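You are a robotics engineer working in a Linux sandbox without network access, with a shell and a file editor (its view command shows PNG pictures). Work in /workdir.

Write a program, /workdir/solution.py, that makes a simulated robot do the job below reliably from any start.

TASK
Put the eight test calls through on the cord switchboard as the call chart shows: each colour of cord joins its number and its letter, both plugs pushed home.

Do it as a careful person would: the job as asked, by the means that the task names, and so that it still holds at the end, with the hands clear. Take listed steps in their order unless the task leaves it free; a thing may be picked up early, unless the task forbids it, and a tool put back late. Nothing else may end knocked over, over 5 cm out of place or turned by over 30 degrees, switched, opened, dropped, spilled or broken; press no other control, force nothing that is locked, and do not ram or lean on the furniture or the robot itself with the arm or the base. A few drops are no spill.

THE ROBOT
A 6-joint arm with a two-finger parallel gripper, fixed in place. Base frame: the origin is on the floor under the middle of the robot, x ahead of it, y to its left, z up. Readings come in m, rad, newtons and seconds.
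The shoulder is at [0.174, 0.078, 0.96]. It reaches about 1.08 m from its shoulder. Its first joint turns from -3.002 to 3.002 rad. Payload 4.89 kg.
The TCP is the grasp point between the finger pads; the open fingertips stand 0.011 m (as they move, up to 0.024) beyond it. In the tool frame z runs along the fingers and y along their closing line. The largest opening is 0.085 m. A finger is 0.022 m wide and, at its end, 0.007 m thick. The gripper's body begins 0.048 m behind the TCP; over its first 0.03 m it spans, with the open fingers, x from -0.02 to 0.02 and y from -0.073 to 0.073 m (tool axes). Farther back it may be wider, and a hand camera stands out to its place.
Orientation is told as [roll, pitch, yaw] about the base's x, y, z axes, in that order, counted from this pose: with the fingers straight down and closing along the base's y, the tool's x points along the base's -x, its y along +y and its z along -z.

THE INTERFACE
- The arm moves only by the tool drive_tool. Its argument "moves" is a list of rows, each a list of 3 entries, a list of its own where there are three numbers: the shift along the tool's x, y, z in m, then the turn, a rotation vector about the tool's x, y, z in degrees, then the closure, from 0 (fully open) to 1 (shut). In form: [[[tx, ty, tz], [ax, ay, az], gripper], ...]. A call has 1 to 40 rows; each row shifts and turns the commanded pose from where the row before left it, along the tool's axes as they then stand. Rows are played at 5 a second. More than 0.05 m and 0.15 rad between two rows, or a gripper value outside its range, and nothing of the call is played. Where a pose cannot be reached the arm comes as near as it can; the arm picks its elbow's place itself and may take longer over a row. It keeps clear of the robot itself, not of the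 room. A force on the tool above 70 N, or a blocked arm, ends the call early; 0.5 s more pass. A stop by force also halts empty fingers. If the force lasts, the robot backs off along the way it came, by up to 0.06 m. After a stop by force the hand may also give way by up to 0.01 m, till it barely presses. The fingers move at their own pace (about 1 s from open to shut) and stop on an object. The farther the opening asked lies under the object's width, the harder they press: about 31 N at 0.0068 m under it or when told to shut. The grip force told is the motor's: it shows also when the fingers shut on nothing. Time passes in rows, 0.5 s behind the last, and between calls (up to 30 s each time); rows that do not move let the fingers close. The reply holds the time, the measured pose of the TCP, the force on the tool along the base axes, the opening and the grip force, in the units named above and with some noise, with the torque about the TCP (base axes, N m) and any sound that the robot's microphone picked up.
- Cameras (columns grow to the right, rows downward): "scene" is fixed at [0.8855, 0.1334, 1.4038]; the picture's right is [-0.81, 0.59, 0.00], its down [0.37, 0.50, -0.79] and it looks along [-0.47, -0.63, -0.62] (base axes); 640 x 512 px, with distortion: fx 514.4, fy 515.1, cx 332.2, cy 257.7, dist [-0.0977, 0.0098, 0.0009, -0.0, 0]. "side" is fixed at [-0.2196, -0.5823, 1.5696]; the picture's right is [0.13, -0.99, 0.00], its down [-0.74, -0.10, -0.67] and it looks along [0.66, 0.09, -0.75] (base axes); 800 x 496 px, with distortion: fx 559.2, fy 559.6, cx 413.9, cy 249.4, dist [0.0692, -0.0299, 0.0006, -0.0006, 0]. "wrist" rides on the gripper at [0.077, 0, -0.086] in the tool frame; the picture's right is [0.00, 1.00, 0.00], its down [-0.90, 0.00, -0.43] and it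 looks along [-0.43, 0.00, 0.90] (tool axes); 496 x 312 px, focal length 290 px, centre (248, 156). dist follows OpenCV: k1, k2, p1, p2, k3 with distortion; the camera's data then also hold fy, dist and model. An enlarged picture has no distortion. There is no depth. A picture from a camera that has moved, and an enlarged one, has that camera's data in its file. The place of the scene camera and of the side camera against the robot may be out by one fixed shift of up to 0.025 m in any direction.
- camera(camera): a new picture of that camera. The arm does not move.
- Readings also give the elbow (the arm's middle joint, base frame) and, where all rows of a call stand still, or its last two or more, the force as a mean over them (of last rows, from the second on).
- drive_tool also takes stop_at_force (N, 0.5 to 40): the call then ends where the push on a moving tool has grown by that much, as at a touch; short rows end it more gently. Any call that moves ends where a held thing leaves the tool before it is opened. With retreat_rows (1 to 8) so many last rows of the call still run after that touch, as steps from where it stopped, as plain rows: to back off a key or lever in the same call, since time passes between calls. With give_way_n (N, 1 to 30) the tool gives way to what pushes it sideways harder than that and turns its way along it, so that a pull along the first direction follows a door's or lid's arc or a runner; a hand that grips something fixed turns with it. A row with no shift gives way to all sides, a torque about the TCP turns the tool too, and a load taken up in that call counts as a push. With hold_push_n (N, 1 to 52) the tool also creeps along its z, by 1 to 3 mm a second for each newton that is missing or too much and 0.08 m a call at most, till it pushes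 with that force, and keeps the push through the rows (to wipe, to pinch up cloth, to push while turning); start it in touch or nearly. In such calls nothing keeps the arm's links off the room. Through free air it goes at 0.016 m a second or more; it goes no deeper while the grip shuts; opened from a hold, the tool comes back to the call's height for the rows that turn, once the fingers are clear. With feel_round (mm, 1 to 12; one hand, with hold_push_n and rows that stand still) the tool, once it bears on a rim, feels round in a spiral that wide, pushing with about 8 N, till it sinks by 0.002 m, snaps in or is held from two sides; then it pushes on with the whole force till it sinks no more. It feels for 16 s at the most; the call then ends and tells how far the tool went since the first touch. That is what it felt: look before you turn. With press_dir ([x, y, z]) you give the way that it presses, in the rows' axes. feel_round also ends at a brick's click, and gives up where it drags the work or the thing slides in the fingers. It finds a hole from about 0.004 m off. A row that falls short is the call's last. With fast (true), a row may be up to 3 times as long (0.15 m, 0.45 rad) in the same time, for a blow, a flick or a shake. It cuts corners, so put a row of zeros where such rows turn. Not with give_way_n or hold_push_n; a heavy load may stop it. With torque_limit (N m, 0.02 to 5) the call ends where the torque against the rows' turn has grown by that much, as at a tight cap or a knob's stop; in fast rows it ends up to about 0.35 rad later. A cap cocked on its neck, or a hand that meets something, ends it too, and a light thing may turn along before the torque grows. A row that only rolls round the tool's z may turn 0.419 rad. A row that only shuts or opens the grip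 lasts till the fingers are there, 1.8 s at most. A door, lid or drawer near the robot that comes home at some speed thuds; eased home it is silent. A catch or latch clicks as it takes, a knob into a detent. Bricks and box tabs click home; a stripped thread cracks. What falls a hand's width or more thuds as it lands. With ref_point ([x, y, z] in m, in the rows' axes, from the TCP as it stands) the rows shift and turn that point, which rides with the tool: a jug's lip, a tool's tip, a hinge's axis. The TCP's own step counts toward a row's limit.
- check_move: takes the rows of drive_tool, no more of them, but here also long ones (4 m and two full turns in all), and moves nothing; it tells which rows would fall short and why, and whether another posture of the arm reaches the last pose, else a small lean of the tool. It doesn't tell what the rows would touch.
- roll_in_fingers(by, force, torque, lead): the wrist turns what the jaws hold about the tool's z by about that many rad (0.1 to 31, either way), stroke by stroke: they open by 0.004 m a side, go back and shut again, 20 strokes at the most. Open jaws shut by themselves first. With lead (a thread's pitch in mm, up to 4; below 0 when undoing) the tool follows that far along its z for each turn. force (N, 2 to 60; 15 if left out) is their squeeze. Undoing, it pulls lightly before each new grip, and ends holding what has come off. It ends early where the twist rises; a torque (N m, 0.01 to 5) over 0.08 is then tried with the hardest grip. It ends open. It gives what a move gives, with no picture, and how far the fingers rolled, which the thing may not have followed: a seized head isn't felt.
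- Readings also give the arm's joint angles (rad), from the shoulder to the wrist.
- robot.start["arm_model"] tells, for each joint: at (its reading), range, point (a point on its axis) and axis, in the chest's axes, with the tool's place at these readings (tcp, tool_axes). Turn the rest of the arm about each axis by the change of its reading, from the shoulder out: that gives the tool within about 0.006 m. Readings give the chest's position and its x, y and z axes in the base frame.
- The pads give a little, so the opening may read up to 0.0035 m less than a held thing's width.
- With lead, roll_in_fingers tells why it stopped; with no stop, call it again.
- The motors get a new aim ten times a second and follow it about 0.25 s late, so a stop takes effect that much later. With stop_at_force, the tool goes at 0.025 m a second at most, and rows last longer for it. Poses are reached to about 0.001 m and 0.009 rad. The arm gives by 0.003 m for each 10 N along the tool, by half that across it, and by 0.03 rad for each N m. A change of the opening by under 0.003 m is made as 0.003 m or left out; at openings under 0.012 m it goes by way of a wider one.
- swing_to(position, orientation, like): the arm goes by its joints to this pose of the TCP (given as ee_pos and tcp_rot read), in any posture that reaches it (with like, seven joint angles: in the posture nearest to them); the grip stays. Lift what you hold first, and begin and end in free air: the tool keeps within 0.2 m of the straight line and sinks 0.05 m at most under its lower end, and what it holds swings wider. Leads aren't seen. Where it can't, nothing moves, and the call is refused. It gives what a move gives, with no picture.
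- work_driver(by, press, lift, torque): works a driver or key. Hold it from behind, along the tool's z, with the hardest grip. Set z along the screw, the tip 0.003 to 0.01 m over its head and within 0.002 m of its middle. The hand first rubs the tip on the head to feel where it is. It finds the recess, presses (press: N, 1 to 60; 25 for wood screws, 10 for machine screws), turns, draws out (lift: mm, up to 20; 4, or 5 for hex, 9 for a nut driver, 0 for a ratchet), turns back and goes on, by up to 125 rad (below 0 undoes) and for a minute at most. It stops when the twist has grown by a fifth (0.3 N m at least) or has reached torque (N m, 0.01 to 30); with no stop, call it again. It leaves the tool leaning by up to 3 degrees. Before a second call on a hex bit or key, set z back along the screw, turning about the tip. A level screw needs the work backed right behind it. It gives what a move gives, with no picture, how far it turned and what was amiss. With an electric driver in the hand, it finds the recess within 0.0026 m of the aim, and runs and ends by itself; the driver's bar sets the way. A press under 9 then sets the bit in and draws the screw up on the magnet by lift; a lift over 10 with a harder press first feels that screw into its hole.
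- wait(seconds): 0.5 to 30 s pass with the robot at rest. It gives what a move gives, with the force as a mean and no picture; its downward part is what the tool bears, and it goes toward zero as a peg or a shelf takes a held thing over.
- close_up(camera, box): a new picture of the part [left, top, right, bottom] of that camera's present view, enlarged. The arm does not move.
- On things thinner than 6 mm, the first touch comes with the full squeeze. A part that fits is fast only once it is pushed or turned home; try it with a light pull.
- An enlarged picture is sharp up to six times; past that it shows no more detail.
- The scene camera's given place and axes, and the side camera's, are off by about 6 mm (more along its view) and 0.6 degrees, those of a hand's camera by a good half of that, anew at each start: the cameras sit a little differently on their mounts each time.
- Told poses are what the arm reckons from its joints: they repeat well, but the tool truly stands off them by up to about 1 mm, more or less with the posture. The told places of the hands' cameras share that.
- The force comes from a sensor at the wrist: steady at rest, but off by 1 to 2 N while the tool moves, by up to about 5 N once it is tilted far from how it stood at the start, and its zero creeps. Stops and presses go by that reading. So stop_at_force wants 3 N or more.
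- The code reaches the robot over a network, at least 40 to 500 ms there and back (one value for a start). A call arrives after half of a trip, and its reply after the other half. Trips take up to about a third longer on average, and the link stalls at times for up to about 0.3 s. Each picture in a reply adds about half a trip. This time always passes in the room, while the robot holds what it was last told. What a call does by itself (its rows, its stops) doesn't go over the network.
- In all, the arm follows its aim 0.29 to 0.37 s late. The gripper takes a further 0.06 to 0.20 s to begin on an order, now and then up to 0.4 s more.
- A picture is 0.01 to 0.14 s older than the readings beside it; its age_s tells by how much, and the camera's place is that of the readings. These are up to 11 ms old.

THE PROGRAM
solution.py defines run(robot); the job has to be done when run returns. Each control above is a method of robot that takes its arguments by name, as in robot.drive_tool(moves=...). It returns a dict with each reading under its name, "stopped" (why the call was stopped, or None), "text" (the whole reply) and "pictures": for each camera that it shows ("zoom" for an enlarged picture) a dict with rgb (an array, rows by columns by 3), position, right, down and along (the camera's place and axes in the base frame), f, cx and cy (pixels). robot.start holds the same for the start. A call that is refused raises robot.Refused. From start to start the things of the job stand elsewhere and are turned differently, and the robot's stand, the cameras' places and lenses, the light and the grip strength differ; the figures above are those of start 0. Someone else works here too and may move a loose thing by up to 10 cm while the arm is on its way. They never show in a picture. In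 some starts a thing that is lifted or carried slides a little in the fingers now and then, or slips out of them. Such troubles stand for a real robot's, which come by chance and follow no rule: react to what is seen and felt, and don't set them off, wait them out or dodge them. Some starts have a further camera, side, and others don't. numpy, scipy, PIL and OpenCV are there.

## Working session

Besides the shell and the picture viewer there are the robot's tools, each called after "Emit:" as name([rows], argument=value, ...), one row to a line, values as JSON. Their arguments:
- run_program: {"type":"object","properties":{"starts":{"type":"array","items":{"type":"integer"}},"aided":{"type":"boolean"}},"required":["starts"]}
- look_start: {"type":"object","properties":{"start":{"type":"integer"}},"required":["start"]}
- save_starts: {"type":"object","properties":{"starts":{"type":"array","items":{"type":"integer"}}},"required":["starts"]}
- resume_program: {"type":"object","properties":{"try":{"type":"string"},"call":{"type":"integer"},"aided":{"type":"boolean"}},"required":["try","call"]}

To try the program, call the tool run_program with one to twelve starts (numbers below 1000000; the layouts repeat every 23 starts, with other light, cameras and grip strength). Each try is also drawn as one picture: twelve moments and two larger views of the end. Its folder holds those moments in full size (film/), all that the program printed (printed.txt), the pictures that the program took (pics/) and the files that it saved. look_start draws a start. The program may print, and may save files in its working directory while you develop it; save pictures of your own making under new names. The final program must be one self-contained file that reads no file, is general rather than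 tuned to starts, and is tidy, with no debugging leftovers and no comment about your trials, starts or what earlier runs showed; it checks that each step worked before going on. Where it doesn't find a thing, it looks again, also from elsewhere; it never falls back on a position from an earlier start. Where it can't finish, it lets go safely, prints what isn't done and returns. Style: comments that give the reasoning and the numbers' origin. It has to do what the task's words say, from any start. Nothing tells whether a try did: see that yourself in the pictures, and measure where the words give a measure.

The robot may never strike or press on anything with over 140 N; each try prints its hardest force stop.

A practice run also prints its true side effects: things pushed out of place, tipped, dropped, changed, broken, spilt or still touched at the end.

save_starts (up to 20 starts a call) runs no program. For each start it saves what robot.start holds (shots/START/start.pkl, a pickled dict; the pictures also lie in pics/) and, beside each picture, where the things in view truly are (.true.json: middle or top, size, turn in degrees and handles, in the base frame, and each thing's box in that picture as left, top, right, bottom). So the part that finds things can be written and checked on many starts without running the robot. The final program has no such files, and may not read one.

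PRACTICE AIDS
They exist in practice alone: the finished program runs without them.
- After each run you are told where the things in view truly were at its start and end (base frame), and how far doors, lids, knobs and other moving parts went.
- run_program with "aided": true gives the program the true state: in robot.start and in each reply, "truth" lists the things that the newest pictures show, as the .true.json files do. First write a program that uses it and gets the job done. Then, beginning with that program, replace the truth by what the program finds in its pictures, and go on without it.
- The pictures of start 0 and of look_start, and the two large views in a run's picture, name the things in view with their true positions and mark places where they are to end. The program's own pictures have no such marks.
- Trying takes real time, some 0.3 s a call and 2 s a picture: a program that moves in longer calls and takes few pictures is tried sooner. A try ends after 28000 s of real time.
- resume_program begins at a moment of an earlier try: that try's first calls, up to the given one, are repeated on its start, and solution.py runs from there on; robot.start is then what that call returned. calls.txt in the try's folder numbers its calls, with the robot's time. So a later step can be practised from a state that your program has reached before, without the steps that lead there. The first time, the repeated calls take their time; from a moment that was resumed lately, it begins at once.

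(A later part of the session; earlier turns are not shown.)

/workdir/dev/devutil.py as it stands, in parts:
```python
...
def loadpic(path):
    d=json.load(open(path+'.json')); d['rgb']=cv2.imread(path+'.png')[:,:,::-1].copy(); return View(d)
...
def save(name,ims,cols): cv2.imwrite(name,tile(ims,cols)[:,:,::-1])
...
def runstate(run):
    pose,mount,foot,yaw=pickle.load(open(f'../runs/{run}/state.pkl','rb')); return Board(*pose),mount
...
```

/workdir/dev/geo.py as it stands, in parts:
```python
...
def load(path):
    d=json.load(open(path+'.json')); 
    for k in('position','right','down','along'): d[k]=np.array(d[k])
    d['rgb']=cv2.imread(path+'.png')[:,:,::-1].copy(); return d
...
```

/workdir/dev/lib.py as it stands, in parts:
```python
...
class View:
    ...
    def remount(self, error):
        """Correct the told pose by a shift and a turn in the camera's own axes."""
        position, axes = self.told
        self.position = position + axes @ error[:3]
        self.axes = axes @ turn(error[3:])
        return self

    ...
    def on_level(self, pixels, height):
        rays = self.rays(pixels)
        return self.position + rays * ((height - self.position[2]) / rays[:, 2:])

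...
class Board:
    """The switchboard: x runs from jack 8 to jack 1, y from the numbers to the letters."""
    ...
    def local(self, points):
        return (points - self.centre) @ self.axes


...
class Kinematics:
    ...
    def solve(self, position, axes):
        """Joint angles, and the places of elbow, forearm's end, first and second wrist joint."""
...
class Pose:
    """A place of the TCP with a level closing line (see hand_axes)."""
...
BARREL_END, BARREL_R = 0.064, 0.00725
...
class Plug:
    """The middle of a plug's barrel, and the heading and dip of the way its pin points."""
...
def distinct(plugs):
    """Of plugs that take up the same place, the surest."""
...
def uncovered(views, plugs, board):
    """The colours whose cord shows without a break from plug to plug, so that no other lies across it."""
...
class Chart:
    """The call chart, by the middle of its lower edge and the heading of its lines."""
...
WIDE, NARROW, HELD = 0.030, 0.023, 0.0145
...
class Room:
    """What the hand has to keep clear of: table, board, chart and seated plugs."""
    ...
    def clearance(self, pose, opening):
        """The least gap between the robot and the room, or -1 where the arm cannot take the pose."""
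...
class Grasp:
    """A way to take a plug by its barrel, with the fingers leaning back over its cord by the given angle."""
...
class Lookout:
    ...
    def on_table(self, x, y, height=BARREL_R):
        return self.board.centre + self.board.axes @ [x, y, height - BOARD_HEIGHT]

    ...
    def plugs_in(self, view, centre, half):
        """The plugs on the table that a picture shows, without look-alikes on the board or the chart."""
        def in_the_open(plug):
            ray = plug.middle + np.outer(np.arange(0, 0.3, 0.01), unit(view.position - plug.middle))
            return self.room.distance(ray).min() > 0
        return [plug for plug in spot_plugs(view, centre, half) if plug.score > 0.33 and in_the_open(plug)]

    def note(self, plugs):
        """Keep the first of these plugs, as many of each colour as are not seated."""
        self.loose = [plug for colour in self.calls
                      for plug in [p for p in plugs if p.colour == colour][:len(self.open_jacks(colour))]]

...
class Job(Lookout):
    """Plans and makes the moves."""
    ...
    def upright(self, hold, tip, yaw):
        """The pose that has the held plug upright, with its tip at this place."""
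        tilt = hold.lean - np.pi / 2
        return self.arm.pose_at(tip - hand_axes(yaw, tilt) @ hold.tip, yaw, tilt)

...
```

```bash
cd /workdir/runs; grep -v "raise\|pregrasp" 013_start18/log.txt | cut -c1-170 | sed 's/stopped in row//'
```

```text
[14 t18] board [0.5422, -0.5568, 0.7994, 0.7281] [-2.67, -1.07, -2.46, -2.88, -1.2, -2.66] err 0.24 [16, 10, 12, 14, 12, 10]
[19 t26] chart 0.64 weakest 0.92 red1C blu2A yel3F gre4B whi5H ora6D pur7E bla8G
[38 t48] survey red0.69 red0.60 blu0.68 blu0.66 yel0.71 yel0.63 gre0.75 gre0.72 whi0.60 whi0.59 ora0.67 ora0.62 pur0.74 pur0.66 bla0.45 bla0.42 covered {'black'}
[42 t54] located green [([0.258, 0.112, -0.053], -170, 0), ([0.25, 0.155, -0.053], -170, 0)]
[42 t54] direct 4 [55.0, 0.0] 0.03
[50 t69] grip [0.2, -0.76, 0.59] 0.0145 36.3 [0.4, -0.1, 0.6]
[50 t69] landing [0.25, -0.12, -0.05] cross False
[58 t87] hand False [-0.1, 0.0, 0.07] dip 0.0 q 0.89 ring [-0.33, 0.14, 0.0]
[59 t89] enter 10.3 [0.02, -0.28, 0.3] True
[60 t92] push 31.8 [-0.27, 1.05, 26.9] snap 0.0145
[67 t102] located green [([0.281, -0.134, -0.053], -8, 0)]
[67 t102] direct B [35.0, 8.0] 0.023
[75 t114] SETBACK green the fingers came down on something
[81 t122] located green [([0.281, -0.132, -0.053], -10, 5)]
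[81 t122] direct B [45.0, 0.0] 0.023
[89 t136] grip [-0.09, 0.68, -0.21] 0.0147 36.5 [0.5, 0.2, -0.2]
[94 t146] hand False [-0.03, -0.0, -0.99] dip 0.0 q 0.82 ring [-0.27, 0.44, 0.0]
[95 t148] enter 9.5 [-0.3, 0.27, 0.7] True
[96 t150] push 35.1 [-1.09, 5.39, 21.4] snap 0.0147
[108 t169] survey red0.72 red0.70 blu0.72 blu0.70 yel0.68 yel0.66 whi0.66 whi0.62 ora0.70 ora0.66 pur0.68 pur0.63 bla0.45 bla0.43 covered set()
[112 t179] located orange [([-0.202, -0.082, -0.053], 7, 0), ([-0.207, -0.038, -0.053], 7, 0)]
[112 t179] direct 6 [50.0, -15.0] 0.03
[120 t196] grip [-0.07, -0.31, -0.29] 0.0145 36.4 [0.4, 0.2, 0.8]
[120 t196] landing [-0.31, -0.05, -0.05] cross False
[128 t213] hand False [0.04, 0.0, -1.52] dip 0.0 q 0.89 ring [-0.2, 0.53, 0.0]
[129 t216] enter 9.6 [-0.27, -0.3, 1.3] True
[130 t218] push 30.6 [-1.15, 0.36, 28.3] snap 0.0145
[137 t229] located orange [([-0.26, -0.04, -0.053], 157, 0)]
[137 t229] fetch [-20.0, 0.0] 0.03
[137 t229] fetch to [-0.31, -0.06, -0.05] -180
[145 t246] grip [0.04, 0.1, 0.05] 0.0147 37.0 [0.0, 0.5, 0.0]
[154 t263] located orange [([-0.304, -0.054, -0.053], 175, 0)]
[154 t263] direct D [35.0, 0.0] 0.03
[162 t275] grip [-0.24, -0.19, 0.3] 0.0147 36.9 [-0.3, 0.3, -0.3]
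[167 t284] hand False [0.29, 0.0, 0.47] dip 0.0 q 0.88 ring [-0.26, -0.14, 0.0]
[168 t286] enter 10.0 [0.35, 0.09, 0.7] True
[169 t288] push 33.4 [-1.29, 1.41, 26.4] snap 0.0145
[185 t314] survey red0.72 red0.71 blu0.73 blu0.63 yel0.70 yel0.67 whi0.63 whi0.60 pur0.66 pur0.65 bla0.46 bla0.42 covered set()
[189 t322] located blue [([0.234, -0.065, -0.053], -174, 0), ([0.23, -0.021, -0.053], -175, 0)]
[189 t322] direct 2 [55.0, 0.0] 0.03
[197 t338] grip [-0.37, 0.12, 0.09] 0.0145 36.6 [0.0, -1.4, 0.4]
[197 t338] landing [0.35, -0.04, -0.05] cross False
[205 t356] hand False [0.15, 0.0, 0.14] dip 0.0 q 0.39 ring [0.0, -0.1, 0.0]
[206 t358] enter 10.0 [0.96, 0.48, 0.2] True
[207 t360] push 31.6 [1.79, 0.95, 27.4] snap 0.0145
[214 t371] located blue [([0.311, -0.009, -0.061], 16, 20)]
[214 t371] direct A [45.0, 0.0] 0.03
[222 t382] grip [0.0, -0.38, 0.39] 0.0147 37.1 [0.4, -0.1, -0.2]
[227 t391] hand False [-0.08, 0.0, 0.58] dip 0.0 q 0.85 ring [-0.3, -0.73, 0.0]
[228 t393] enter 1.7 [0.65, -0.18, 1.1] False
[229 t393] hand True [0.02, -5.64, 0.91] dip 5.4 q 0.77 ring [-0.47, 0.13, 0.0]
[234 t399] enter 0.9 [0.12, 0.43, 1.0] False
[235 t399] hand True [-0.64, 12.72, -0.16] dip -4.7 q 0.80 ring None
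[240 t405] enter 1.4 [-0.07, 0.07, 1.0] False
[241 t405] hand True [0.69, -5.08, 0.35] dip -2.6 q 0.79 ring [-0.21, -0.19, 0.0]
[246 t411] enter 2.2 [0.01, -0.14, 0.7] False
[247 t411] hand True [-0.0, -4.9, 1.71] dip 8.3 q 0.73 ring [-0.25, -0.18, 0.0]
[249 t414] SETBACK blue the pin does not find the jack
[260 t435] located blue [([0.269, -0.008, -0.053], 49, 0)]
[260 t435] fetch [20.0, 0.0] 0.03
[260 t435] fetch to [0.32, -0.02, -0.05] 26
[268 t447] grip [0.01, 0.68, 0.45] 0.0145 37.0 [-0.2, -0.4, -0.2]
[277 t463] located blue [([0.293, -0.01, -0.053], 43, 0)]
[277 t463] direct A [28.0, 0.0] 0.03
[285 t475] grip [0.36, 0.19, 0.11] 0.0147 36.8 [-0.6, -0.4, 1.2]
[290 t483] hand False [-0.25, -0.0, -0.32] dip 0.0 q 0.86 ring [-0.32, 0.32, 0.0]
[291 t485] enter 10.6 [0.1, -0.49, 1.0] True
[292 t488] push 35.7 [0.0, -2.55, 22.3] snap 0.0147
[304 t508] survey red0.74 red0.64 yel0.70 yel0.68 whi0.58 whi0.55 pur0.74 pur0.64 bla0.45 bla0.44 covered {'black'}
[308 t512] located white [([0.19, -0.15, -0.056], 178, 6), ([0.188, -0.195, -0.057], 178, 5)]
[308 t512] fetch [-20.0, 0.0] 0.03
[308 t512] fetch to [0.2, -0.14, -0.05] -159
[316 t526] grip [-0.36, -0.02, -0.52] 0.0145 36.3 [0.2, -0.2, 1.0]
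[325 t540] located white [([0.187, -0.126, -0.054], -169, 6), ([0.187, -0.206, -0.053], -161, 6)]
[325 t540] direct 5 [50.0, 0.0] 0.03
[333 t554] grip [-0.72, -0.77, 0.44] 0.0145 36.7 [0.0, 0.4, 0.3]
[333 t554] landing [-0.27, -0.05, -0.05] cross True
[333 t554]   detour
[333 t554]   detour
[343 t586] hand False [-0.55, -0.0, 0.71] dip 0.0 q 0.01 ring [-0.37, 0.11, 0.0]
[344 t588] enter 10.2 [-0.37, 0.33, 0.5] True
[345 t590] push 35.6 [-0.25, 1.97, 19.0] None 0.0141
[352 t599] press [0.04, 0.09, 0.01] [1.21, -0.14, 5.0] snap 0.0088
[359 t611] located white [([-0.244, -0.05, -0.053], 158, 0)]
[359 t611] fetch [-20.0, 0.0] 0.03
[359 t611] fetch to [-0.31, -0.06, -0.05] -179
[367 t627] grip [0.09, 0.04, -0.15] 0.0147 36.6 [0.4, 0.1, -0.3]
[376 t644] located white [([-0.298, -0.045, -0.053], 162, 0)]
[376 t644] direct H [35.0, 0.0] 0.03
[384 t655] grip [0.31, -0.42, -0.1] 0.0147 36.9 [0.0, 0.2, 0.8]
[389 t665] hand False [0.1, -0.0, -0.67] dip 0.0 q 0.26 ring [-0.26, 0.58, 0.0]
[390 t668] enter 9.6 [-3.05, -1.17, 0.6] True
[391 t670] push 35.8 [-3.49, 0.3, 22.8] snap 0.0147
[407 t699] survey red0.69 red0.68 yel0.65 yel0.64 pur0.66 pur0.65 bla0.47 bla0.41 covered set()
[411 t705] located black [([-0.202, 0.085, -0.053], 1, 0), ([-0.203, 0.129, -0.053], 1, 0)]
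[411 t705] direct 8 [55.0, 0.0] 0.03
[419 t718] grip [-0.1, 0.44, 0.59] 0.0145 36.2 [-0.1, -0.4, -0.4]
[419 t718] landing [-0.39, -0.07, -0.05] cross False
[427 t736] hand False [-0.04, -0.0, -0.26] dip 0.0 q 0.65 ring None
[428 t738] enter 10.4 [-0.69, -0.32, -0.2] True
[429 t740] push 31.1 [2.59, 4.26, 27.9] snap 0.0145
[436 t752] located black [([-0.336, -0.073, -0.053], 170, 0)]
[436 t752] direct G [45.0, 0.0] 0.03
[444 t764] grip [0.14, 0.09, -0.98] 0.0145 36.7 [-0.3, 0.0, 0.3]
[449 t774] hand False [-0.12, -0.0, -0.76] dip 0.0 q 0.65 ring [-0.26, 0.12, 0.0]
[450 t776] enter 9.6 [-0.13, -0.15, -0.1] True
[451 t778] push 31.5 [2.83, -1.18, 30.8] snap 0.0145
[461 t794] survey red0.71 red0.66 yel0.68 yel0.62 pur0.66 pur0.63 covered set()
[465 t802] located yellow [([-0.16, -0.124, -0.053], -2, 0), ([-0.162, -0.168, -0.053], -2, 0)]
[465 t802] direct 3 [55.0, -15.0] 0.03
[473 t816] grip [0.1, -0.47, -0.11] 0.0145 36.6 [1.5, -0.2, 1.3]
[473 t816] landing [0.31, -0.03, -0.05] cross True
[473 t816]   detour
[473 t816]   detour
   call 475 None REACH None [0.4, 0.1, 0.8] 0.0145
[475 t828] SETBACK yellow the plug slipped in the fingers or the arm was stopped
[486 t848] located yellow [([-0.171, -0.142, -0.062], -39, 5)]
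[486 t848] direct 3 [55.0, 0.0] 0.03
[494 t863] grip [0.32, -0.27, -0.23] 0.0147 36.7 [-0.1, -0.1, -0.3]
[494 t863] landing [0.31, -0.03, -0.05] cross True
[494 t863]   detour
[504 t893] hand False [-0.05, 0.0, -0.61] dip 0.0 q 0.75 ring [-0.15, 0.27, 0.0]
[505 t895] enter 4.1 [0.45, -0.4, 0.9] False
[506 t895] hand True [-0.13, 7.9, 3.08] dip -2.2 q 0.69 ring [-0.39, 0.4, 0.0]
[511 t901] enter 10.2 [0.18, 0.51, -0.6] True
[512 t903] push 33.7 [-0.21, 4.88, 22.0] None 0.0147
[519 t912] press [-0.31, 0.32, 0.1] [-1.71, 2.59, 6.4] snap 0.008
[526 t924] located yellow [([0.318, 0.005, -0.053], 31, 0)]
[526 t924] direct F [35.0, 0.0] 0.03
[534 t936] grip [0.35, 0.46, 0.1] 0.0147 37.0 [-0.2, -0.4, 0.1]
[539 t947] hand False [-0.17, -0.0, 0.47] dip 0.0 q 0.89 ring [-0.34, 0.36, 0.0]
[540 t949] enter 10.2 [-0.48, 0.96, -0.8] True
[541 t951] push 35.6 [0.66, 0.89, 21.8] snap 0.0147
[551 t967] survey red0.73 red0.65 pur0.69 pur0.60 covered set()
[555 t972] located purple [([0.236, 0.017, -0.053], -166, 0), ([0.226, 0.06, -0.053], -166, 0)]
[555 t972] direct 7 [55.0, 0.0] 0.03
[563 t988] grip [-0.53, -0.45, 0.59] 0.0145 36.7 [-0.2, 0.1, -0.3]
[563 t988] landing [-0.35, -0.07, -0.05] cross True
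[563 t988]   detour
[572 t1016] hand False [-0.49, 0.0, 0.63] dip 0.0 q 0.58 ring None
[573 t1018] enter 9.4 [-0.2, -0.22, -0.1] True
[574 t1021] push 31.9 [2.76, 0.09, 26.1] snap 0.0145
[581 t1032] located purple [([-0.282, -0.067, -0.053], 177, 0)]
[581 t1032] direct E [28.0, 0.0] 0.03
[589 t1043] grip [-0.07, -0.23, 0.11] 0.0147 36.9 [0.1, -0.1, 0.1]
[594 t1053] hand False [-0.5, 0.0, 0.33] dip 0.0 q 0.87 ring [-0.46, 0.27, 0.0]
[595 t1055] enter 10.4 [-0.17, -0.79, 2.0] True
[596 t1057] push 36.7 [0.68, -0.74, 22.8] snap 0.0147
[604 t1068] survey red0.74 red0.70 covered set()
[608 t1074] located red [([-0.236, 0.042, -0.053], 8, 0), ([-0.229, -0.002, -0.053], 8, 0)]
[608 t1074] direct 1 [55.0, -8.0] 0.03
[616 t1090] grip [-0.41, 0.64, -0.11] 0.0145 36.6 [0.2, 0.1, 0.9]
[616 t1090] landing [0.39, -0.04, -0.05] cross True
[625 t1116] hand False [0.15, 0.0, 0.04] dip 0.0 q 0.53 ring None
[626 t1118] enter 9.7 [-0.0, -1.2, 0.1] True
[627 t1121] push 31.4 [1.17, 0.56, 24.8] snap 0.0145
[634 t1132] located red [([0.327, -0.042, -0.059], 17, 9)]
[634 t1132] direct C [45.0, 0.0] 0.03
[642 t1143] grip [-0.14, 0.23, 0.12] 0.0147 36.4 [-0.2, 0.8, -0.7]
[647 t1152] hand False [-0.04, 0.0, -0.13] dip 0.0 q 0.58 ring [-0.04, 0.58, 0.0]
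[648 t1154] enter 9.6 [0.2, -0.98, 0.7] True
[649 t1156] push 32.7 [2.71, -4.02, 25.5] snap 0.0147
[656 t1166] end
```

View /workdir/runs/013_start18/film.png

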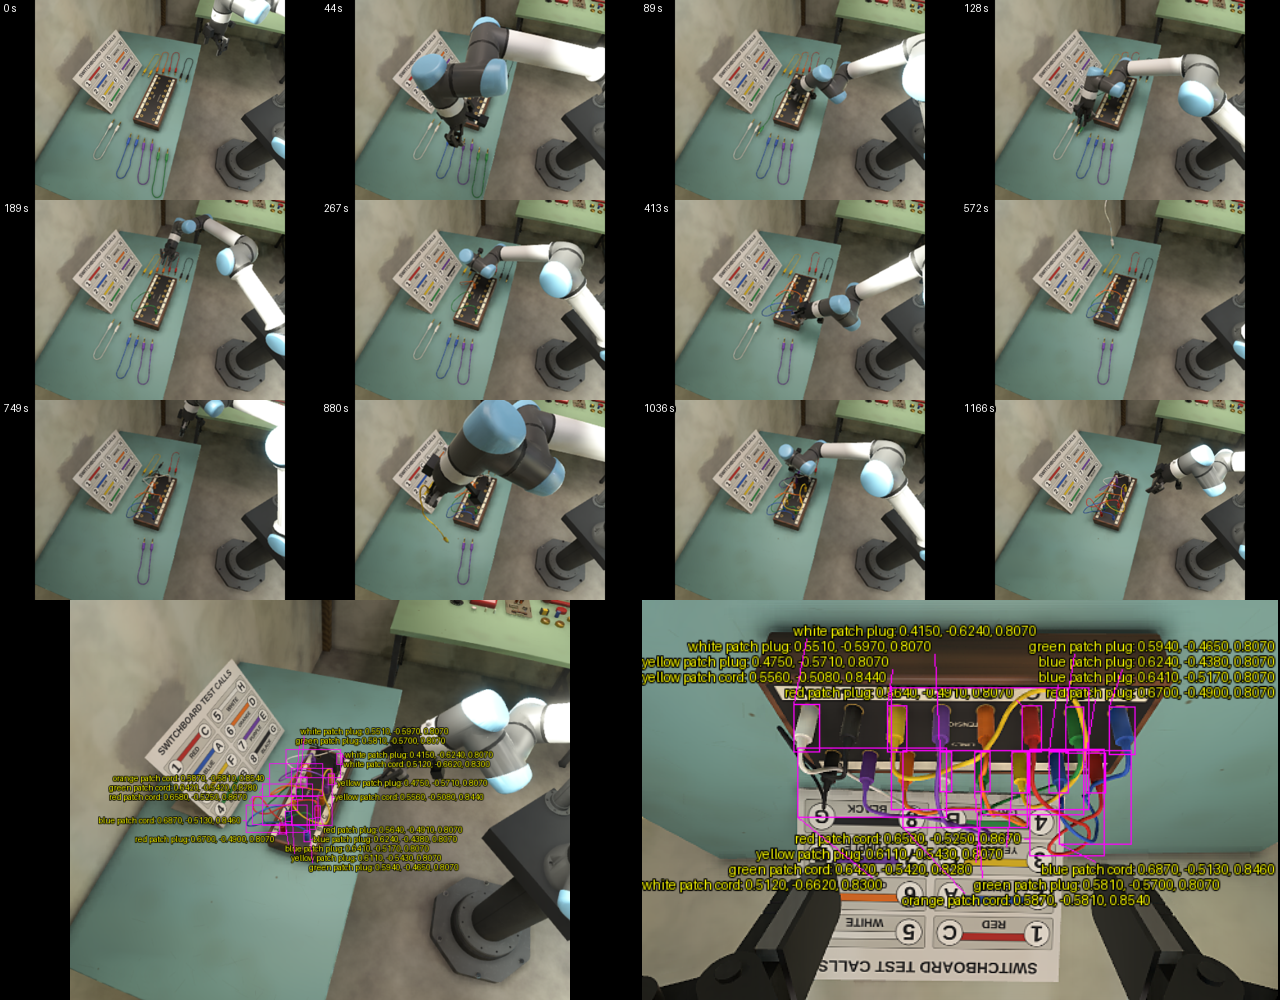

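```bash
cd /workdir/runs; cat > ../dev/tr.sh <<'E'
#!/bin/bash
# trouble lines with context
for r in "$@"; do echo "== $r"; grep -v "raise\|pregrasp" /workdir/runs/$r/log.txt | grep -B${B:-3} -A${A:-0} "SETBACK\|call \|press\|hand True" | cut -c1-165; done
E
chmod +x ../dev/tr.sh; B=4 ../dev/tr.sh 013_start1 013_start9
```

```text
== 013_start1
[266 t488] fetch [-20.0, 0.0] 0.03
[266 t488] fetch to [0.2, -0.16, -0.05] -150
[274 t504] grip [-0.09, 0.06, -0.8] 0.0144 28.5 [0.2, 0.2, -0.1]
[283 t520] located white [([0.199, -0.167, -0.053], -158, 0), ([0.189, -0.156, -0.053], -152, 0)]
[283 t520] SETBACK white no way to take hold of a white plug
[289 t529] located white [([0.189, -0.156, -0.053], -151, 0), ([0.199, -0.166, -0.053], -158, 0)]
[289 t529] SETBACK white no way to take hold of a white plug
[295 t539] located white [([0.189, -0.156, -0.053], -152, 0), ([0.199, -0.167, -0.053], -158, 0)]
[295 t539] SETBACK white no way to take hold of a white plug
--
[336 t623] grip [-0.02, 0.01, 0.14] 0.0144 28.4 [0.0, 0.1, 0.4]
[336 t623] landing [0.31, -0.05, -0.05] cross True
[336 t623]   detour
[336 t623]   detour
   call 338 None REACH None [-4.4, 0.8, -2.1] 0.0144
[338 t636] SETBACK yellow the plug slipped in the fingers or the arm was stopped
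--
[358 t681]   detour
[368 t714] hand False [-0.3, -0.0, -0.45] dip 0.0 q 0.86 ring [0.04, -0.19, 0.0]
[369 t717] enter 10.0 [0.21, -0.21, 0.6] True
[370 t719] push 36.6 [-0.2, 0.78, 17.9] None 0.0149
[377 t729] press [0.19, -0.09, -0.46] [-0.97, 1.29, 4.7] snap 0.0084
   call 378 None  None [-5.8, 2.2, -8.0] 0.0067
--
[423 t810] grip [0.25, 0.23, 0.44] 0.0144 28.8 [-0.9, -0.9, 1.1]
[423 t810] landing [-0.35, -0.07, -0.05] cross True
[423 t810]   detour
[423 t810]   detour
   call 425 None REACH None [-4.6, 2.2, -1.3] 0.0144
[425 t826] SETBACK purple the plug slipped in the fingers or the arm was stopped
--
[444 t865] grip [-0.26, -0.16, 0.16] 0.0149 28.7 [-0.6, 0.0, -0.9]
[444 t865] landing [-0.35, -0.07, -0.05] cross True
[444 t865]   detour
[444 t865]   detour
   call 446 None REACH None [-4.0, 1.1, -1.5] 0.0149
[446 t880] SETBACK purple the plug slipped in the fingers or the arm was stopped
--
[499 t977] grip [-0.73, -0.37, 1.36] 0.0151 28.9 [0.5, -2.6, 6.7]
[499 t977] landing [-0.35, -0.07, -0.05] cross True
[508 t1002] hand False [1.25, -0.0, -0.9] dip 0.0 q 0.25 ring None
[509 t1004] enter -0.7 [0.49, -0.36, 0.9] False
[510 t1004] hand True [-2.95, -2.99, -1.82] dip 0.4 q 0.04 ring None
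--
[516 t1014] push 31.8 [1.5, 1.18, 25.1] snap 0.0149
[523 t1026] located purple [([-0.36, -0.093, -0.053], -153, 0)]
[523 t1026] direct E [28.0, 0.0] 0.03
[531 t1039] grip [0.28, -0.47, 1.06] 0.0149 28.8 [-0.2, 0.2, 0.2]
   call 532 None  None [-8.4, 2.4, -3.8] 0.0149
   call 535 None  None [-8.2, 3.0, -3.1] 0.0149
[536 t1050] hand False [0.08, -0.0, 0.44] dip 0.0 q 0.86 ring [0.14, -0.35, 0.0]
[537 t1052] enter 9.8 [-0.01, -0.85, -0.2] True
[538 t1054] push 35.9 [2.62, 0.18, 23.6] snap 0.0149
   call 540 None  None [-8.5, 2.4, -2.3] 0.0236
   call 541 None  None [-8.1, 2.7, -3.4] 0.0236
--
[592 t1168] enter 9.6 [0.22, 0.35, -0.3] True
[593 t1170] push 36.3 [3.06, 1.16, 20.2] snap 0.0149
[599 t1179] survey whi0.77 whi0.77 covered set()
[603 t1185] located white [([0.19, -0.156, -0.053], -152, 0), ([0.199, -0.167, -0.053], -158, 0)]
[603 t1185] SETBACK white no way to take hold of a white plug
== 013_start9
[270 t499] fetch [-20.0, 0.0] 0.03
[270 t499] fetch to [-0.22, -0.19, -0.05] -39
[278 t513] grip [-0.54, 0.01, 0.98] 0.0144 32.9 [0.0, -0.1, -0.2]
[287 t531] located yellow [([-0.202, -0.169, -0.053], -32, 0), ([-0.219, -0.188, -0.053], -32, 0)]
[287 t531] SETBACK yellow no way to take hold of a yellow plug
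[293 t541] located yellow [([-0.202, -0.169, -0.053], -32, 0), ([-0.219, -0.188, -0.053], -32, 0)]
[293 t541] SETBACK yellow no way to take hold of a yellow plug
[299 t550] located yellow [([-0.202, -0.169, -0.053], -32, 0), ([-0.219, -0.188, -0.053], -32, 0)]
[299 t550] SETBACK yellow no way to take hold of a yellow plug
[310 t567] survey red0.68 red0.68 yel0.67 yel0.65 whi0.64 whi0.63 pur0.67 pur0.62 covered {'white'}
[314 t576] located yellow [([-0.202, -0.169, -0.053], -32, 0), ([-0.219, -0.188, -0.053], -32, 0)]
[314 t576] SETBACK yellow no way to take hold of a yellow plug
--
[418 t783] grip [-0.33, 0.4, -0.26] 0.0147 33.0 [-0.2, -1.2, -0.1]
[423 t793] hand False [0.11, -0.0, -0.13] dip 0.0 q 0.87 ring [-0.03, -0.24, 0.0]
[424 t795] enter 9.4 [-0.69, -0.22, 0.9] True
[425 t798] push 36.5 [-0.17, -0.38, 20.8] None 0.0147
[432 t808] press [-0.24, 0.54, -0.16] [-0.89, 1.46, 4.6] snap 0.0093
--
[452 t844] grip [-0.27, 0.05, 0.01] 0.0144 33.1 [0.2, 1.1, -0.1]
[452 t844] landing [-0.27, -0.03, -0.05] cross True
[452 t844]   detour
[452 t844]   detour
   call 454 None REACH None [0.4, 0.4, -2.1] 0.0144
[454 t856] SETBACK white the plug slipped in the fingers or the arm was stopped
[465 t879] located white [([0.183, -0.255, -0.058], -178, 14)]
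[465 t879] fetch [35.0, 25.0] 0.03
[465 t879] fetch to [0.18, -0.22, -0.05] -155
[473 t894] grip [-0.28, 0.52, -0.56] 0.0131 33.1 [0.3, -0.6, 0.5]
[475 t896] SETBACK white the fingers did not close on the barrel alone
--
[489 t920] landing [-0.27, -0.03, -0.05] cross True
[489 t920]   detour
[489 t920]   detour
[489 t920]   detour
   call 491 None REACH None [0.2, 0.3, -1.3] 0.0144
[491 t934] SETBACK white the plug slipped in the fingers or the arm was stopped
```

```bash
cd /workdir/dev; cat >> devutil.py <<'E'
def picmap(run):
    fs=[f[:-4] for f in sorted(glob.glob(f'/workdir/runs/{run}/pics/*.png'),key=lambda f:int(f.split('/')[-1].split('_')[0])) if '/000_' not in f]
    cs=[int(l.split()[1]) for l in open(f'/workdir/runs/{run}/piclist.txt')]
    assert len(fs)==len(cs),(len(fs),len(cs))
    return dict(zip(cs,fs))
def callpic(run,c):
    m=picmap(run); k=max(x for x in m if x<=c); return loadpic(m[k]).remount(runstate(run)[1]) if 1 else None
def jobat(run,c):
    S=pickle.load(open(f'/workdir/runs/{run}/states.pkl','rb')); st=pickle.loads(S[max(k for k in S if k<=c)])
    s=int(run.split('start')[1].split('_')[0])
    class R: start=pickle.load(open(f'/workdir/shots/{s if s<26 else s%23}/start.pkl','rb'))
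    j=Job(R); j.log=print; j.room=Room(j.arm.kinematics,Board(*st['board'])); j.room.chart=Chart(*st['chart']); j.room.outline=st['outline']; j.room.seated=st['seated']; j.calls=st['calls']
    j.loose=[Plug(*p) for p in st['loose']]; j.arm.mount=st['mount']; return j
E
cat > pm.py <<'E'
from devutil import *
import sys
# pm.py cols width run:call,call ...
ims=[]
for a in sys.argv[3:]:
    run,cs=a.split(':'); m=picmap(run)
    for c in cs.split(','):
        k=max(x for x in m if x<=int(c)); im=cv2.imread(m[k]+'.png')[:,:,::-1]; w=int(sys.argv[2])
        im=cv2.resize(im,(w,int(im.shape[0]*w/im.shape[1])),interpolation=cv2.INTER_AREA)
        cv2.putText(im,run.split('start')[1]+':%d'%k,(3,14),0,0.5,(255,255,0),1); ims.append(im)
save('m0.png',ims,int(sys.argv[1]))
E
python3 pm.py 4 460 013_start18:212,214,220,227,229,235,241,247,504,506,70,74 013_start1:508,510; grep -A1 -B1 "raise" ../runs/013_start18/log.txt | grep "^\[214\|^\[634\|^\[308"
```

```text
[214 t371]   raise 0.77 0.89 z 7.7 dip 20.3
[214 t371] located blue [([0.311, -0.009, -0.061], 16, 20)]
[308 t512]   raise 0.83 0.83 z 1.2 dip 5.9
[308 t512]   raise 0.80 0.80 z -0.1 dip 5.2
[308 t512] located white [([0.19, -0.15, -0.056], 178, 6), ([0.188, -0.195, -0.057], 178, 5)]
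[634 t1132]   raise 0.86 0.87 z 0.3 dip 8.6
[634 t1132] located red [([0.327, -0.042, -0.059], 17, 9)]
```

View /workdir/dev/m0.png

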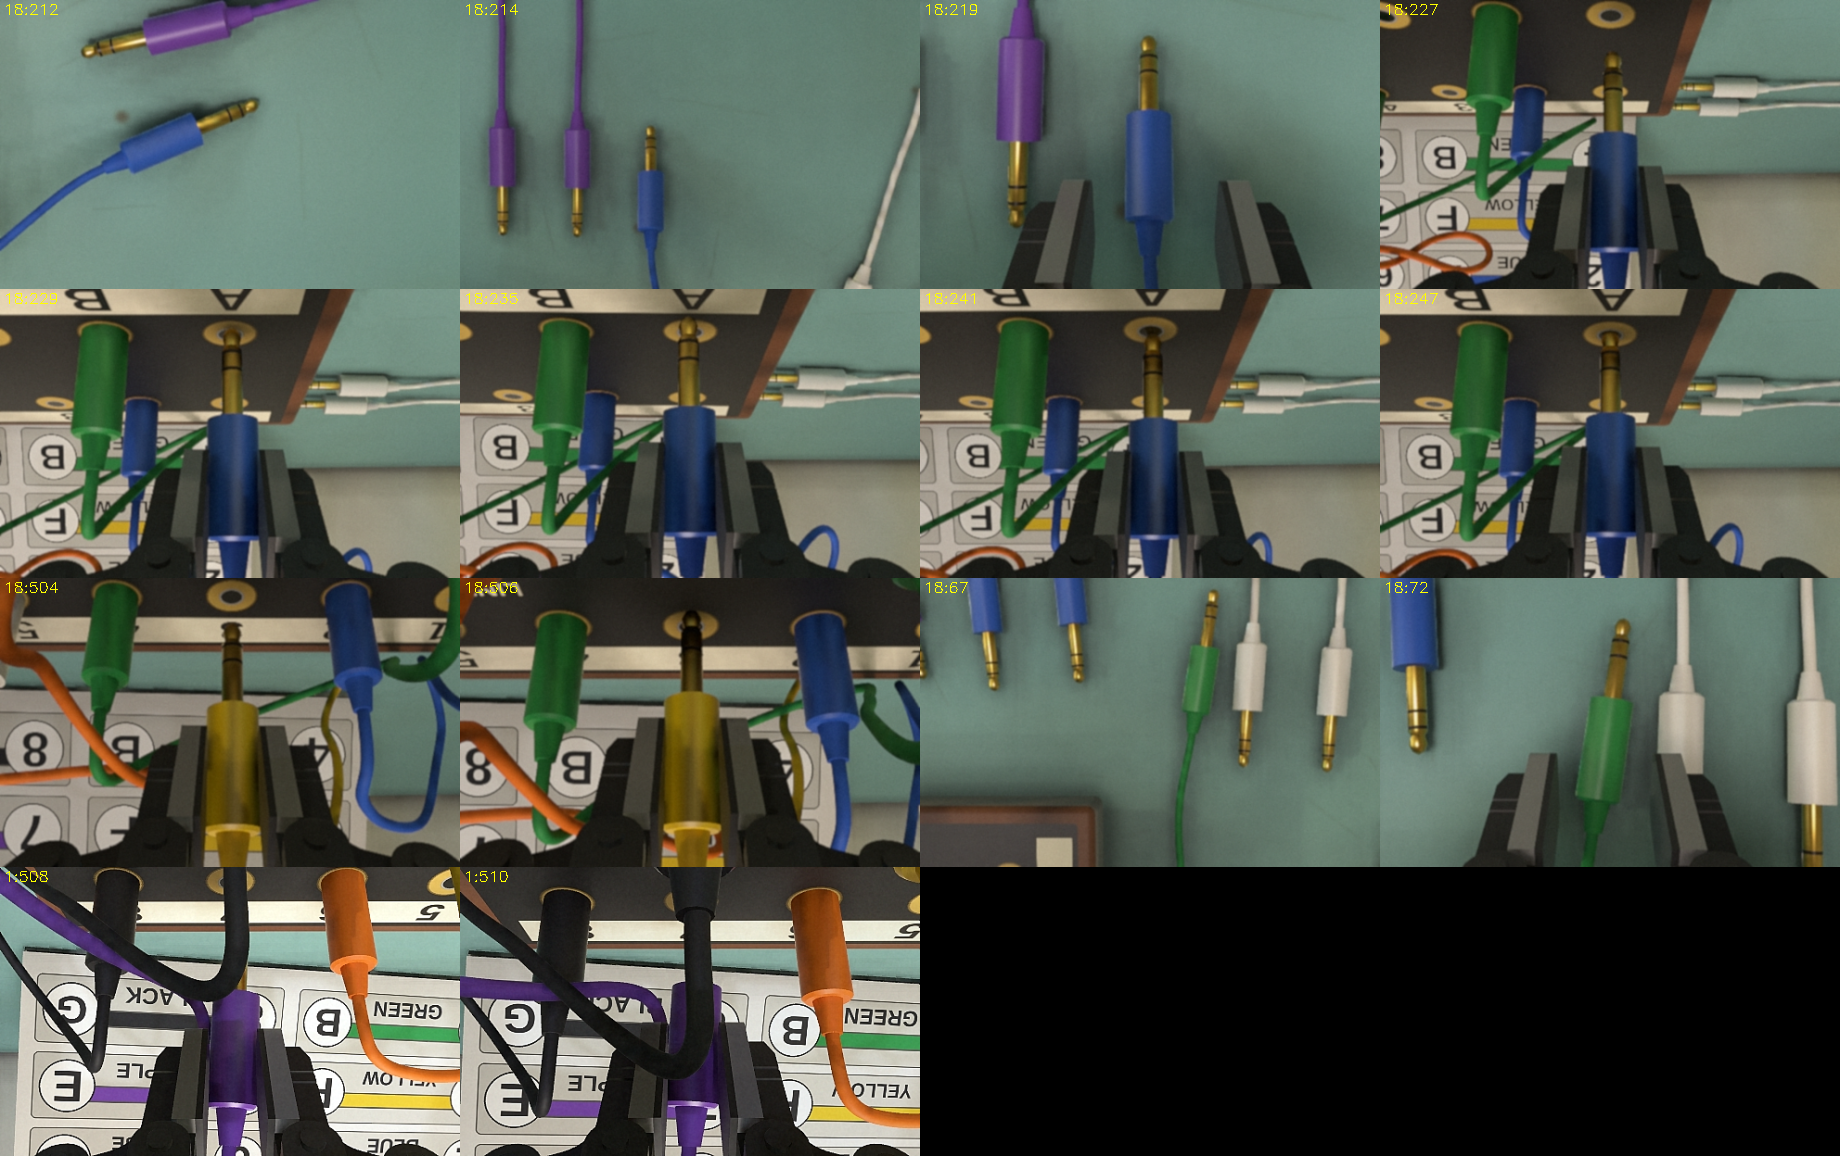

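```bash
cd /workdir/dev; cat > t15.py <<'E'
from devutil import *
for run,c in (('013_start1',423),('013_start9',452),('013_start18',473)):
    j=jobat(run,c); b=j.board
    hold=Grasp(Plug([0,0,b.table+BARREL_R,0,0]),np.radians(55),b.table).hold
    print(run,b.local(j.arm.kinematics.foot))
    for h in (0.34,0.5,0.54):
      for tl,name in ((None,'ins'),(0,'up')):
        print(' h',h,name)
        for y in (-0.2,-0.1,0,0.1):
            row=''
            for x in np.arange(-0.4,0.41,0.1):
                p=j.upright(hold,j.on_table(x,y,h),j.front)
                if tl is not None: p=Pose(p.position,p.yaw,0)
                s=j.arm.kinematics.solve(p.position,p.axes)
                row+=' %s'%('  none   ' if s is None else ('%s e%.1f w%.1f'%('+' if j.room.clearance(p,HELD)>0.002 else '-',s[0][2],s[0][4])))
            print('  ',y,row)
    break
E
python3 t15.py
```

```text
013_start1 [0.0619 0.712  0.1599]
 h 0.34 ins
   -0.2    none    - e0.2 w1.2 + e0.6 w1.3 + e0.8 w1.4 + e0.9 w1.4 + e0.9 w1.5 + e0.8 w1.6 + e0.7 w1.6 + e0.3 w1.7
   -0.1  + e0.6 w1.2 + e0.9 w1.2 + e1.1 w1.3 + e1.2 w1.3 + e1.3 w1.4 + e1.3 w1.5 + e1.3 w1.6 + e1.1 w1.7 + e1.0 w1.7
   0  + e1.0 w1.1 + e1.3 w1.2 + e1.4 w1.2 + e1.6 w1.3 + e1.6 w1.4 + e1.6 w1.5 + e1.6 w1.6 + e1.5 w1.7 + e1.3 w1.8
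   0.1  + e1.3 w1.1 + e1.5 w1.1 + e1.7 w1.2 + e1.8 w1.2 + e1.9 w1.3 + e1.9 w1.4 + e1.8 w1.6 + e1.7 w1.7 + e1.6 w1.8
 h 0.34 up
   -0.2    none      none      none      none      none      none      none      none      none   
   -0.1    none      none      none      none    - e0.3 w1.6 - e0.3 w1.6   none      none      none   
   0    none    + e0.4 w1.6 + e0.7 w1.6 + e0.9 w1.6 + e1.0 w1.6 + e1.0 w1.6 + e0.9 w1.6 + e0.8 w1.6 + e0.5 w1.6
   0.1  + e0.7 w1.6 + e1.0 w1.6 + e1.1 w1.6 + e1.3 w1.6 + e1.3 w1.6 + e1.3 w1.6 + e1.3 w1.6 + e1.2 w1.6 + e1.0 w1.6
 h 0.5 ins
   -0.2    none      none      none      none      none      none      none      none      none   
   -0.1    none      none    + e0.6 w1.3 + e0.8 w1.3 + e0.8 w1.4 + e0.9 w1.5 + e0.8 w1.6 + e0.6 w1.7 - e0.3 w1.7
   0  + e0.4 w1.1 + e0.8 w1.2 + e1.0 w1.2 + e1.1 w1.3 + e1.2 w1.4 + e1.2 w1.5 + e1.2 w1.6 + e1.1 w1.7 + e0.9 w1.8
   0.1  + e0.9 w1.1 + e1.1 w1.1 + e1.3 w1.2 + e1.4 w1.2 + e1.5 w1.3 + e1.5 w1.4 + e1.4 w1.6 + e1.3 w1.7 + e1.2 w1.8
 h 0.5 up
   -0.2    none      none      none      none      none      none      none      none      none   
   -0.1    none      none      none      none      none      none      none      none      none   
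   0    none      none      none      none      none      none      none      none      none   
   0.1    none      none    + e0.4 w1.6 + e0.7 w1.6 + e0.7 w1.6 + e0.7 w1.6 + e0.7 w1.6 + e0.5 w1.6   none   
 h 0.54 ins
   -0.2    none      none      none      none      none      none      none      none      none   
   -0.1    none      none    - e0.3 w1.3 + e0.6 w1.3 + e0.7 w1.4 + e0.7 w1.5 + e0.6 w1.6 + e0.4 w1.7   none   
   0    none    + e0.6 w1.2 + e0.9 w1.2 + e1.0 w1.3 + e1.1 w1.4 + e1.1 w1.5 + e1.0 w1.6 + e0.9 w1.7 + e0.7 w1.8
   0.1  + e0.7 w1.1 + e1.0 w1.1 + e1.2 w1.2 + e1.3 w1.2 + e1.3 w1.3 + e1.4 w1.4 + e1.3 w1.6 + e1.2 w1.7 + e1.0 w1.8
 h 0.54 up
   -0.2    none      none      none      none      none      none      none      none      none   
   -0.1    none      none      none      none      none      none      none      none      none   
   0    none      none      none      none      none      none      none      none      none   
   0.1    none      none      none    + e0.3 w1.6 + e0.5 w1.6 + e0.5 w1.6 + e0.4 w1.6   none      none   
```

```bash
cd /workdir/dev; python3 - <<'E'
import json,glob
names=set()
for f in glob.glob('../shots/*/pics/*.true.json'):
    d=json.load(open(f))
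    for t in d['things']: names.add(t['name'])
print(names, [k for k in d if k!='things'])
E
cat > t16.py <<'E'
from devutil import *
import sys,re
for run in sys.argv[1:]:
    S=pickle.load(open(f'/workdir/runs/{run}/states.pkl','rb')); L=open(f'/workdir/runs/{run}/log.txt').read().split('\n')
    prev=None
    for l in L:
        if ' survey ' in l:
            c=int(l[1:].split()[0]); st=pickle.loads(S[c]); cur={}
            for p,col in st['loose']: cur.setdefault(col,[]).append(p[:2])
            if prev:
                mv={k:round(max(min(np.linalg.norm(a-b) for b in prev[k]) for a in v),3) for k,v in cur.items() if k in prev}
                mv={k:float(v) for k,v in mv.items() if v>0.008}
                if mv: print(run,c,mv)
            prev=cur
E
python3 t16.py 013_start1 013_start9 013_start18; grep survey ../runs/013_start{1,9}/log.txt | sed 's/.*covered//' | tr '\n' ' '
```

```text
{'yellow patch plug', 'yellow patch cord', 'green patch cord', 'white patch plug', 'blue patch cord', 'red patch plug', 'orange patch cord', 'white patch cord', 'blue patch plug', 'red patch cord', 'green patch plug'} ['time_s']
013_start1 306 {'white': 0.06}
013_start9 310 {'yellow': 0.018}
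013_start9 503 {'white': 0.081}
013_start9 534 {'white': 0.476}
 set()  set()  set()  {'white'}  set()  {'white'}  {'white'}  {'white'}  set()  {'white'}  {'white'}  {'white'}  {'white'}  {'white'}  {'white'}  {'white'}  {'white'}  set()  {'white'}  {'white'} 
```

```bash
cd /workdir/runs; grep -v "raise\|pregrasp" 013_start9/log.txt | awk '/^\[454/,0' | cut -c1-150 | head -50; cd ../dev; cat > t17.py <<'E'
from devutil import *
import sys
ims=[]
for a in sys.argv[1:]:
    run,c=a.split(':'); c=int(c); j=jobat(run,c); b=j.board; m=picmap(run)
    L=open(f'/workdir/runs/{run}/piclist.txt').read().split('\n'); cams={int(l.split()[1]):l.split()[2] for l in L if l}
    ks=[]
    for k in sorted(m,reverse=True):
        if k>c: continue
        if cams[k]!='wrist' or (ks and ks[-1]-k>3): break
        ks.append(k)
    V=[loadpic(m[k]).remount(j.arm.mount) for k in ks if 'zoom' in m[k]]
    plugs=[]
    for v in V: plugs+=j.plugs_in(v,v.on_level(v.size/2,b.table+BARREL_R)[0],0.27)
    j.note(distinct(plugs))
    fr=uncovered(V,j.loose,b); print(run,ks,[(p.colour[:3],round(float(p.score),2)) for p in j.loose],set(p.colour for p in j.loose)-fr)
    w,al,sp,cols,tone=uncovered.debug
    pal=dict(red=(255,0,0),orange=(255,128,0),yellow=(255,255,0),green=(0,200,0),blue=(0,0,255),purple=(160,0,200),white=(255,255,255),black=(0,0,0))
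    out=np.full(tone.shape,128,np.uint8)
    for i,c in enumerate(cols): out[(w==i)&(al[...,i]>0.35*np.linalg.norm(sp[i]))]=pal[c]
    ims.append(cv2.resize(np.ascontiguousarray(out[:,::-1]),None,fx=0.7,fy=0.7,interpolation=cv2.INTER_AREA))
save('m0.png',ims,2)
E
grep -m1 survey ../runs/013_start9/log.txt | cut -c1-20; python3 t17.py 013_start18:38 013_start9:38 013_start18:304 013_start9:310
```

```text
[454 t856] SETBACK white the plug slipped in the fingers or the arm was stopped
[465 t879] located white [([0.183, -0.255, -0.058], -178, 14)]
[465 t879] fetch [35.0, 25.0] 0.03
[465 t879] fetch to [0.18, -0.22, -0.05] -155
[473 t894] grip [-0.28, 0.52, -0.56] 0.0131 33.1 [0.3, -0.6, 0.5]
[475 t896] SETBACK white the fingers did not close on the barrel alone
[481 t905] located white [([0.185, -0.269, -0.059], -171, 14)]
[481 t905] direct 5 [55.0, 15.0] 0.03
[489 t920] grip [0.46, -0.18, -0.17] 0.0147 33.3 [-0.1, -0.7, 0.8]
[489 t920] landing [-0.27, -0.03, -0.05] cross True
[489 t920]   detour
[489 t920]   detour
[489 t920]   detour
   call 491 None REACH None [0.2, 0.3, -1.3] 0.0144
[491 t934] SETBACK white the plug slipped in the fingers or the arm was stopped
[503 t959] survey yel0.71 yel0.66 whi0.60 whi0.55 covered {'white'}
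[507 t965] located white [([0.195, -0.118, -0.053], 168, 0)]
[507 t965] direct 5 [55.0, 8.0] 0.03
[515 t982] grip [0.22, -0.27, 0.61] 0.0144 33.1 [0.1, -0.1, 1.2]
[515 t982] landing [-0.27, -0.03, -0.05] cross True
[524 t1008] hand False [-0.01, 0.0, 3.85] dip 0.0 q 0.30 ring None
[525 t1010] enter 9.3 [-0.7, -0.08, 1.9] True
[526 t1012] push 31.1 [1.98, 4.29, 30.0] snap 0.0144
[534 t1025] survey yel0.71 yel0.67 whi0.61 covered {'white'}
[538 t1031] located white [([-0.234, 0.017, -0.059], 100, 27)]
[538 t1031] direct H [45.0, 0.0] 0.03
[546 t1044] grip [-0.34, 0.14, 0.79] 0.0144 33.1 [0.2, 1.2, 1.3]
[551 t1052] hand False [0.16, -0.0, -0.47] dip 0.0 q 0.26 ring [-0.03, -0.89, 0.0]
[552 t1054] enter 9.4 [-0.61, 0.35, 1.8] True
[553 t1057] push 36.1 [0.21, 1.24, 22.4] snap 0.0144
[560 t1068] end
[38 t50] survey red0
013_start18 [38, 37, 35, 34, 32, 31, 29, 28, 26, 25, 23, 22] [('red', 0.69), ('red', 0.6), ('blu', 0.68), ('blu', 0.66), ('yel', 0.71), ('yel', 0.63), ('gre', 0.75), ('gre', 0.72), ('whi', 0.6), ('whi', 0.58), ('ora', 0.68), ('ora', 0.62), ('pur', 0.74), ('pur', 0.66), ('bla', 0.45), ('bla', 0.43)] {'black'}
013_start9 [38, 37, 35, 34, 32, 31, 29, 28, 26, 25, 23, 22] [('red', 0.69), ('red', 0.65), ('blu', 0.73), ('blu', 0.7), ('yel', 0.62), ('yel', 0.61), ('gre', 0.7), ('gre', 0.69), ('whi', 0.64), ('whi', 0.63), ('ora', 0.68), ('ora', 0.66), ('pur', 0.66), ('pur', 0.63), ('bla', 0.45), ('bla', 0.43)] {'white'}
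013_start18 [304, 302, 300, 298] [('red', 0.73), ('red', 0.63), ('yel', 0.71), ('yel', 0.68), ('whi', 0.58), ('whi', 0.55), ('pur', 0.74), ('pur', 0.64), ('bla', 0.45), ('bla', 0.44)] {'black'}
013_start9 [310, 308, 306, 304] [('red', 0.69), ('red', 0.68), ('yel', 0.67), ('yel', 0.65), ('whi', 0.64), ('whi', 0.63), ('pur', 0.66), ('pur', 0.62)] {'white'}
```

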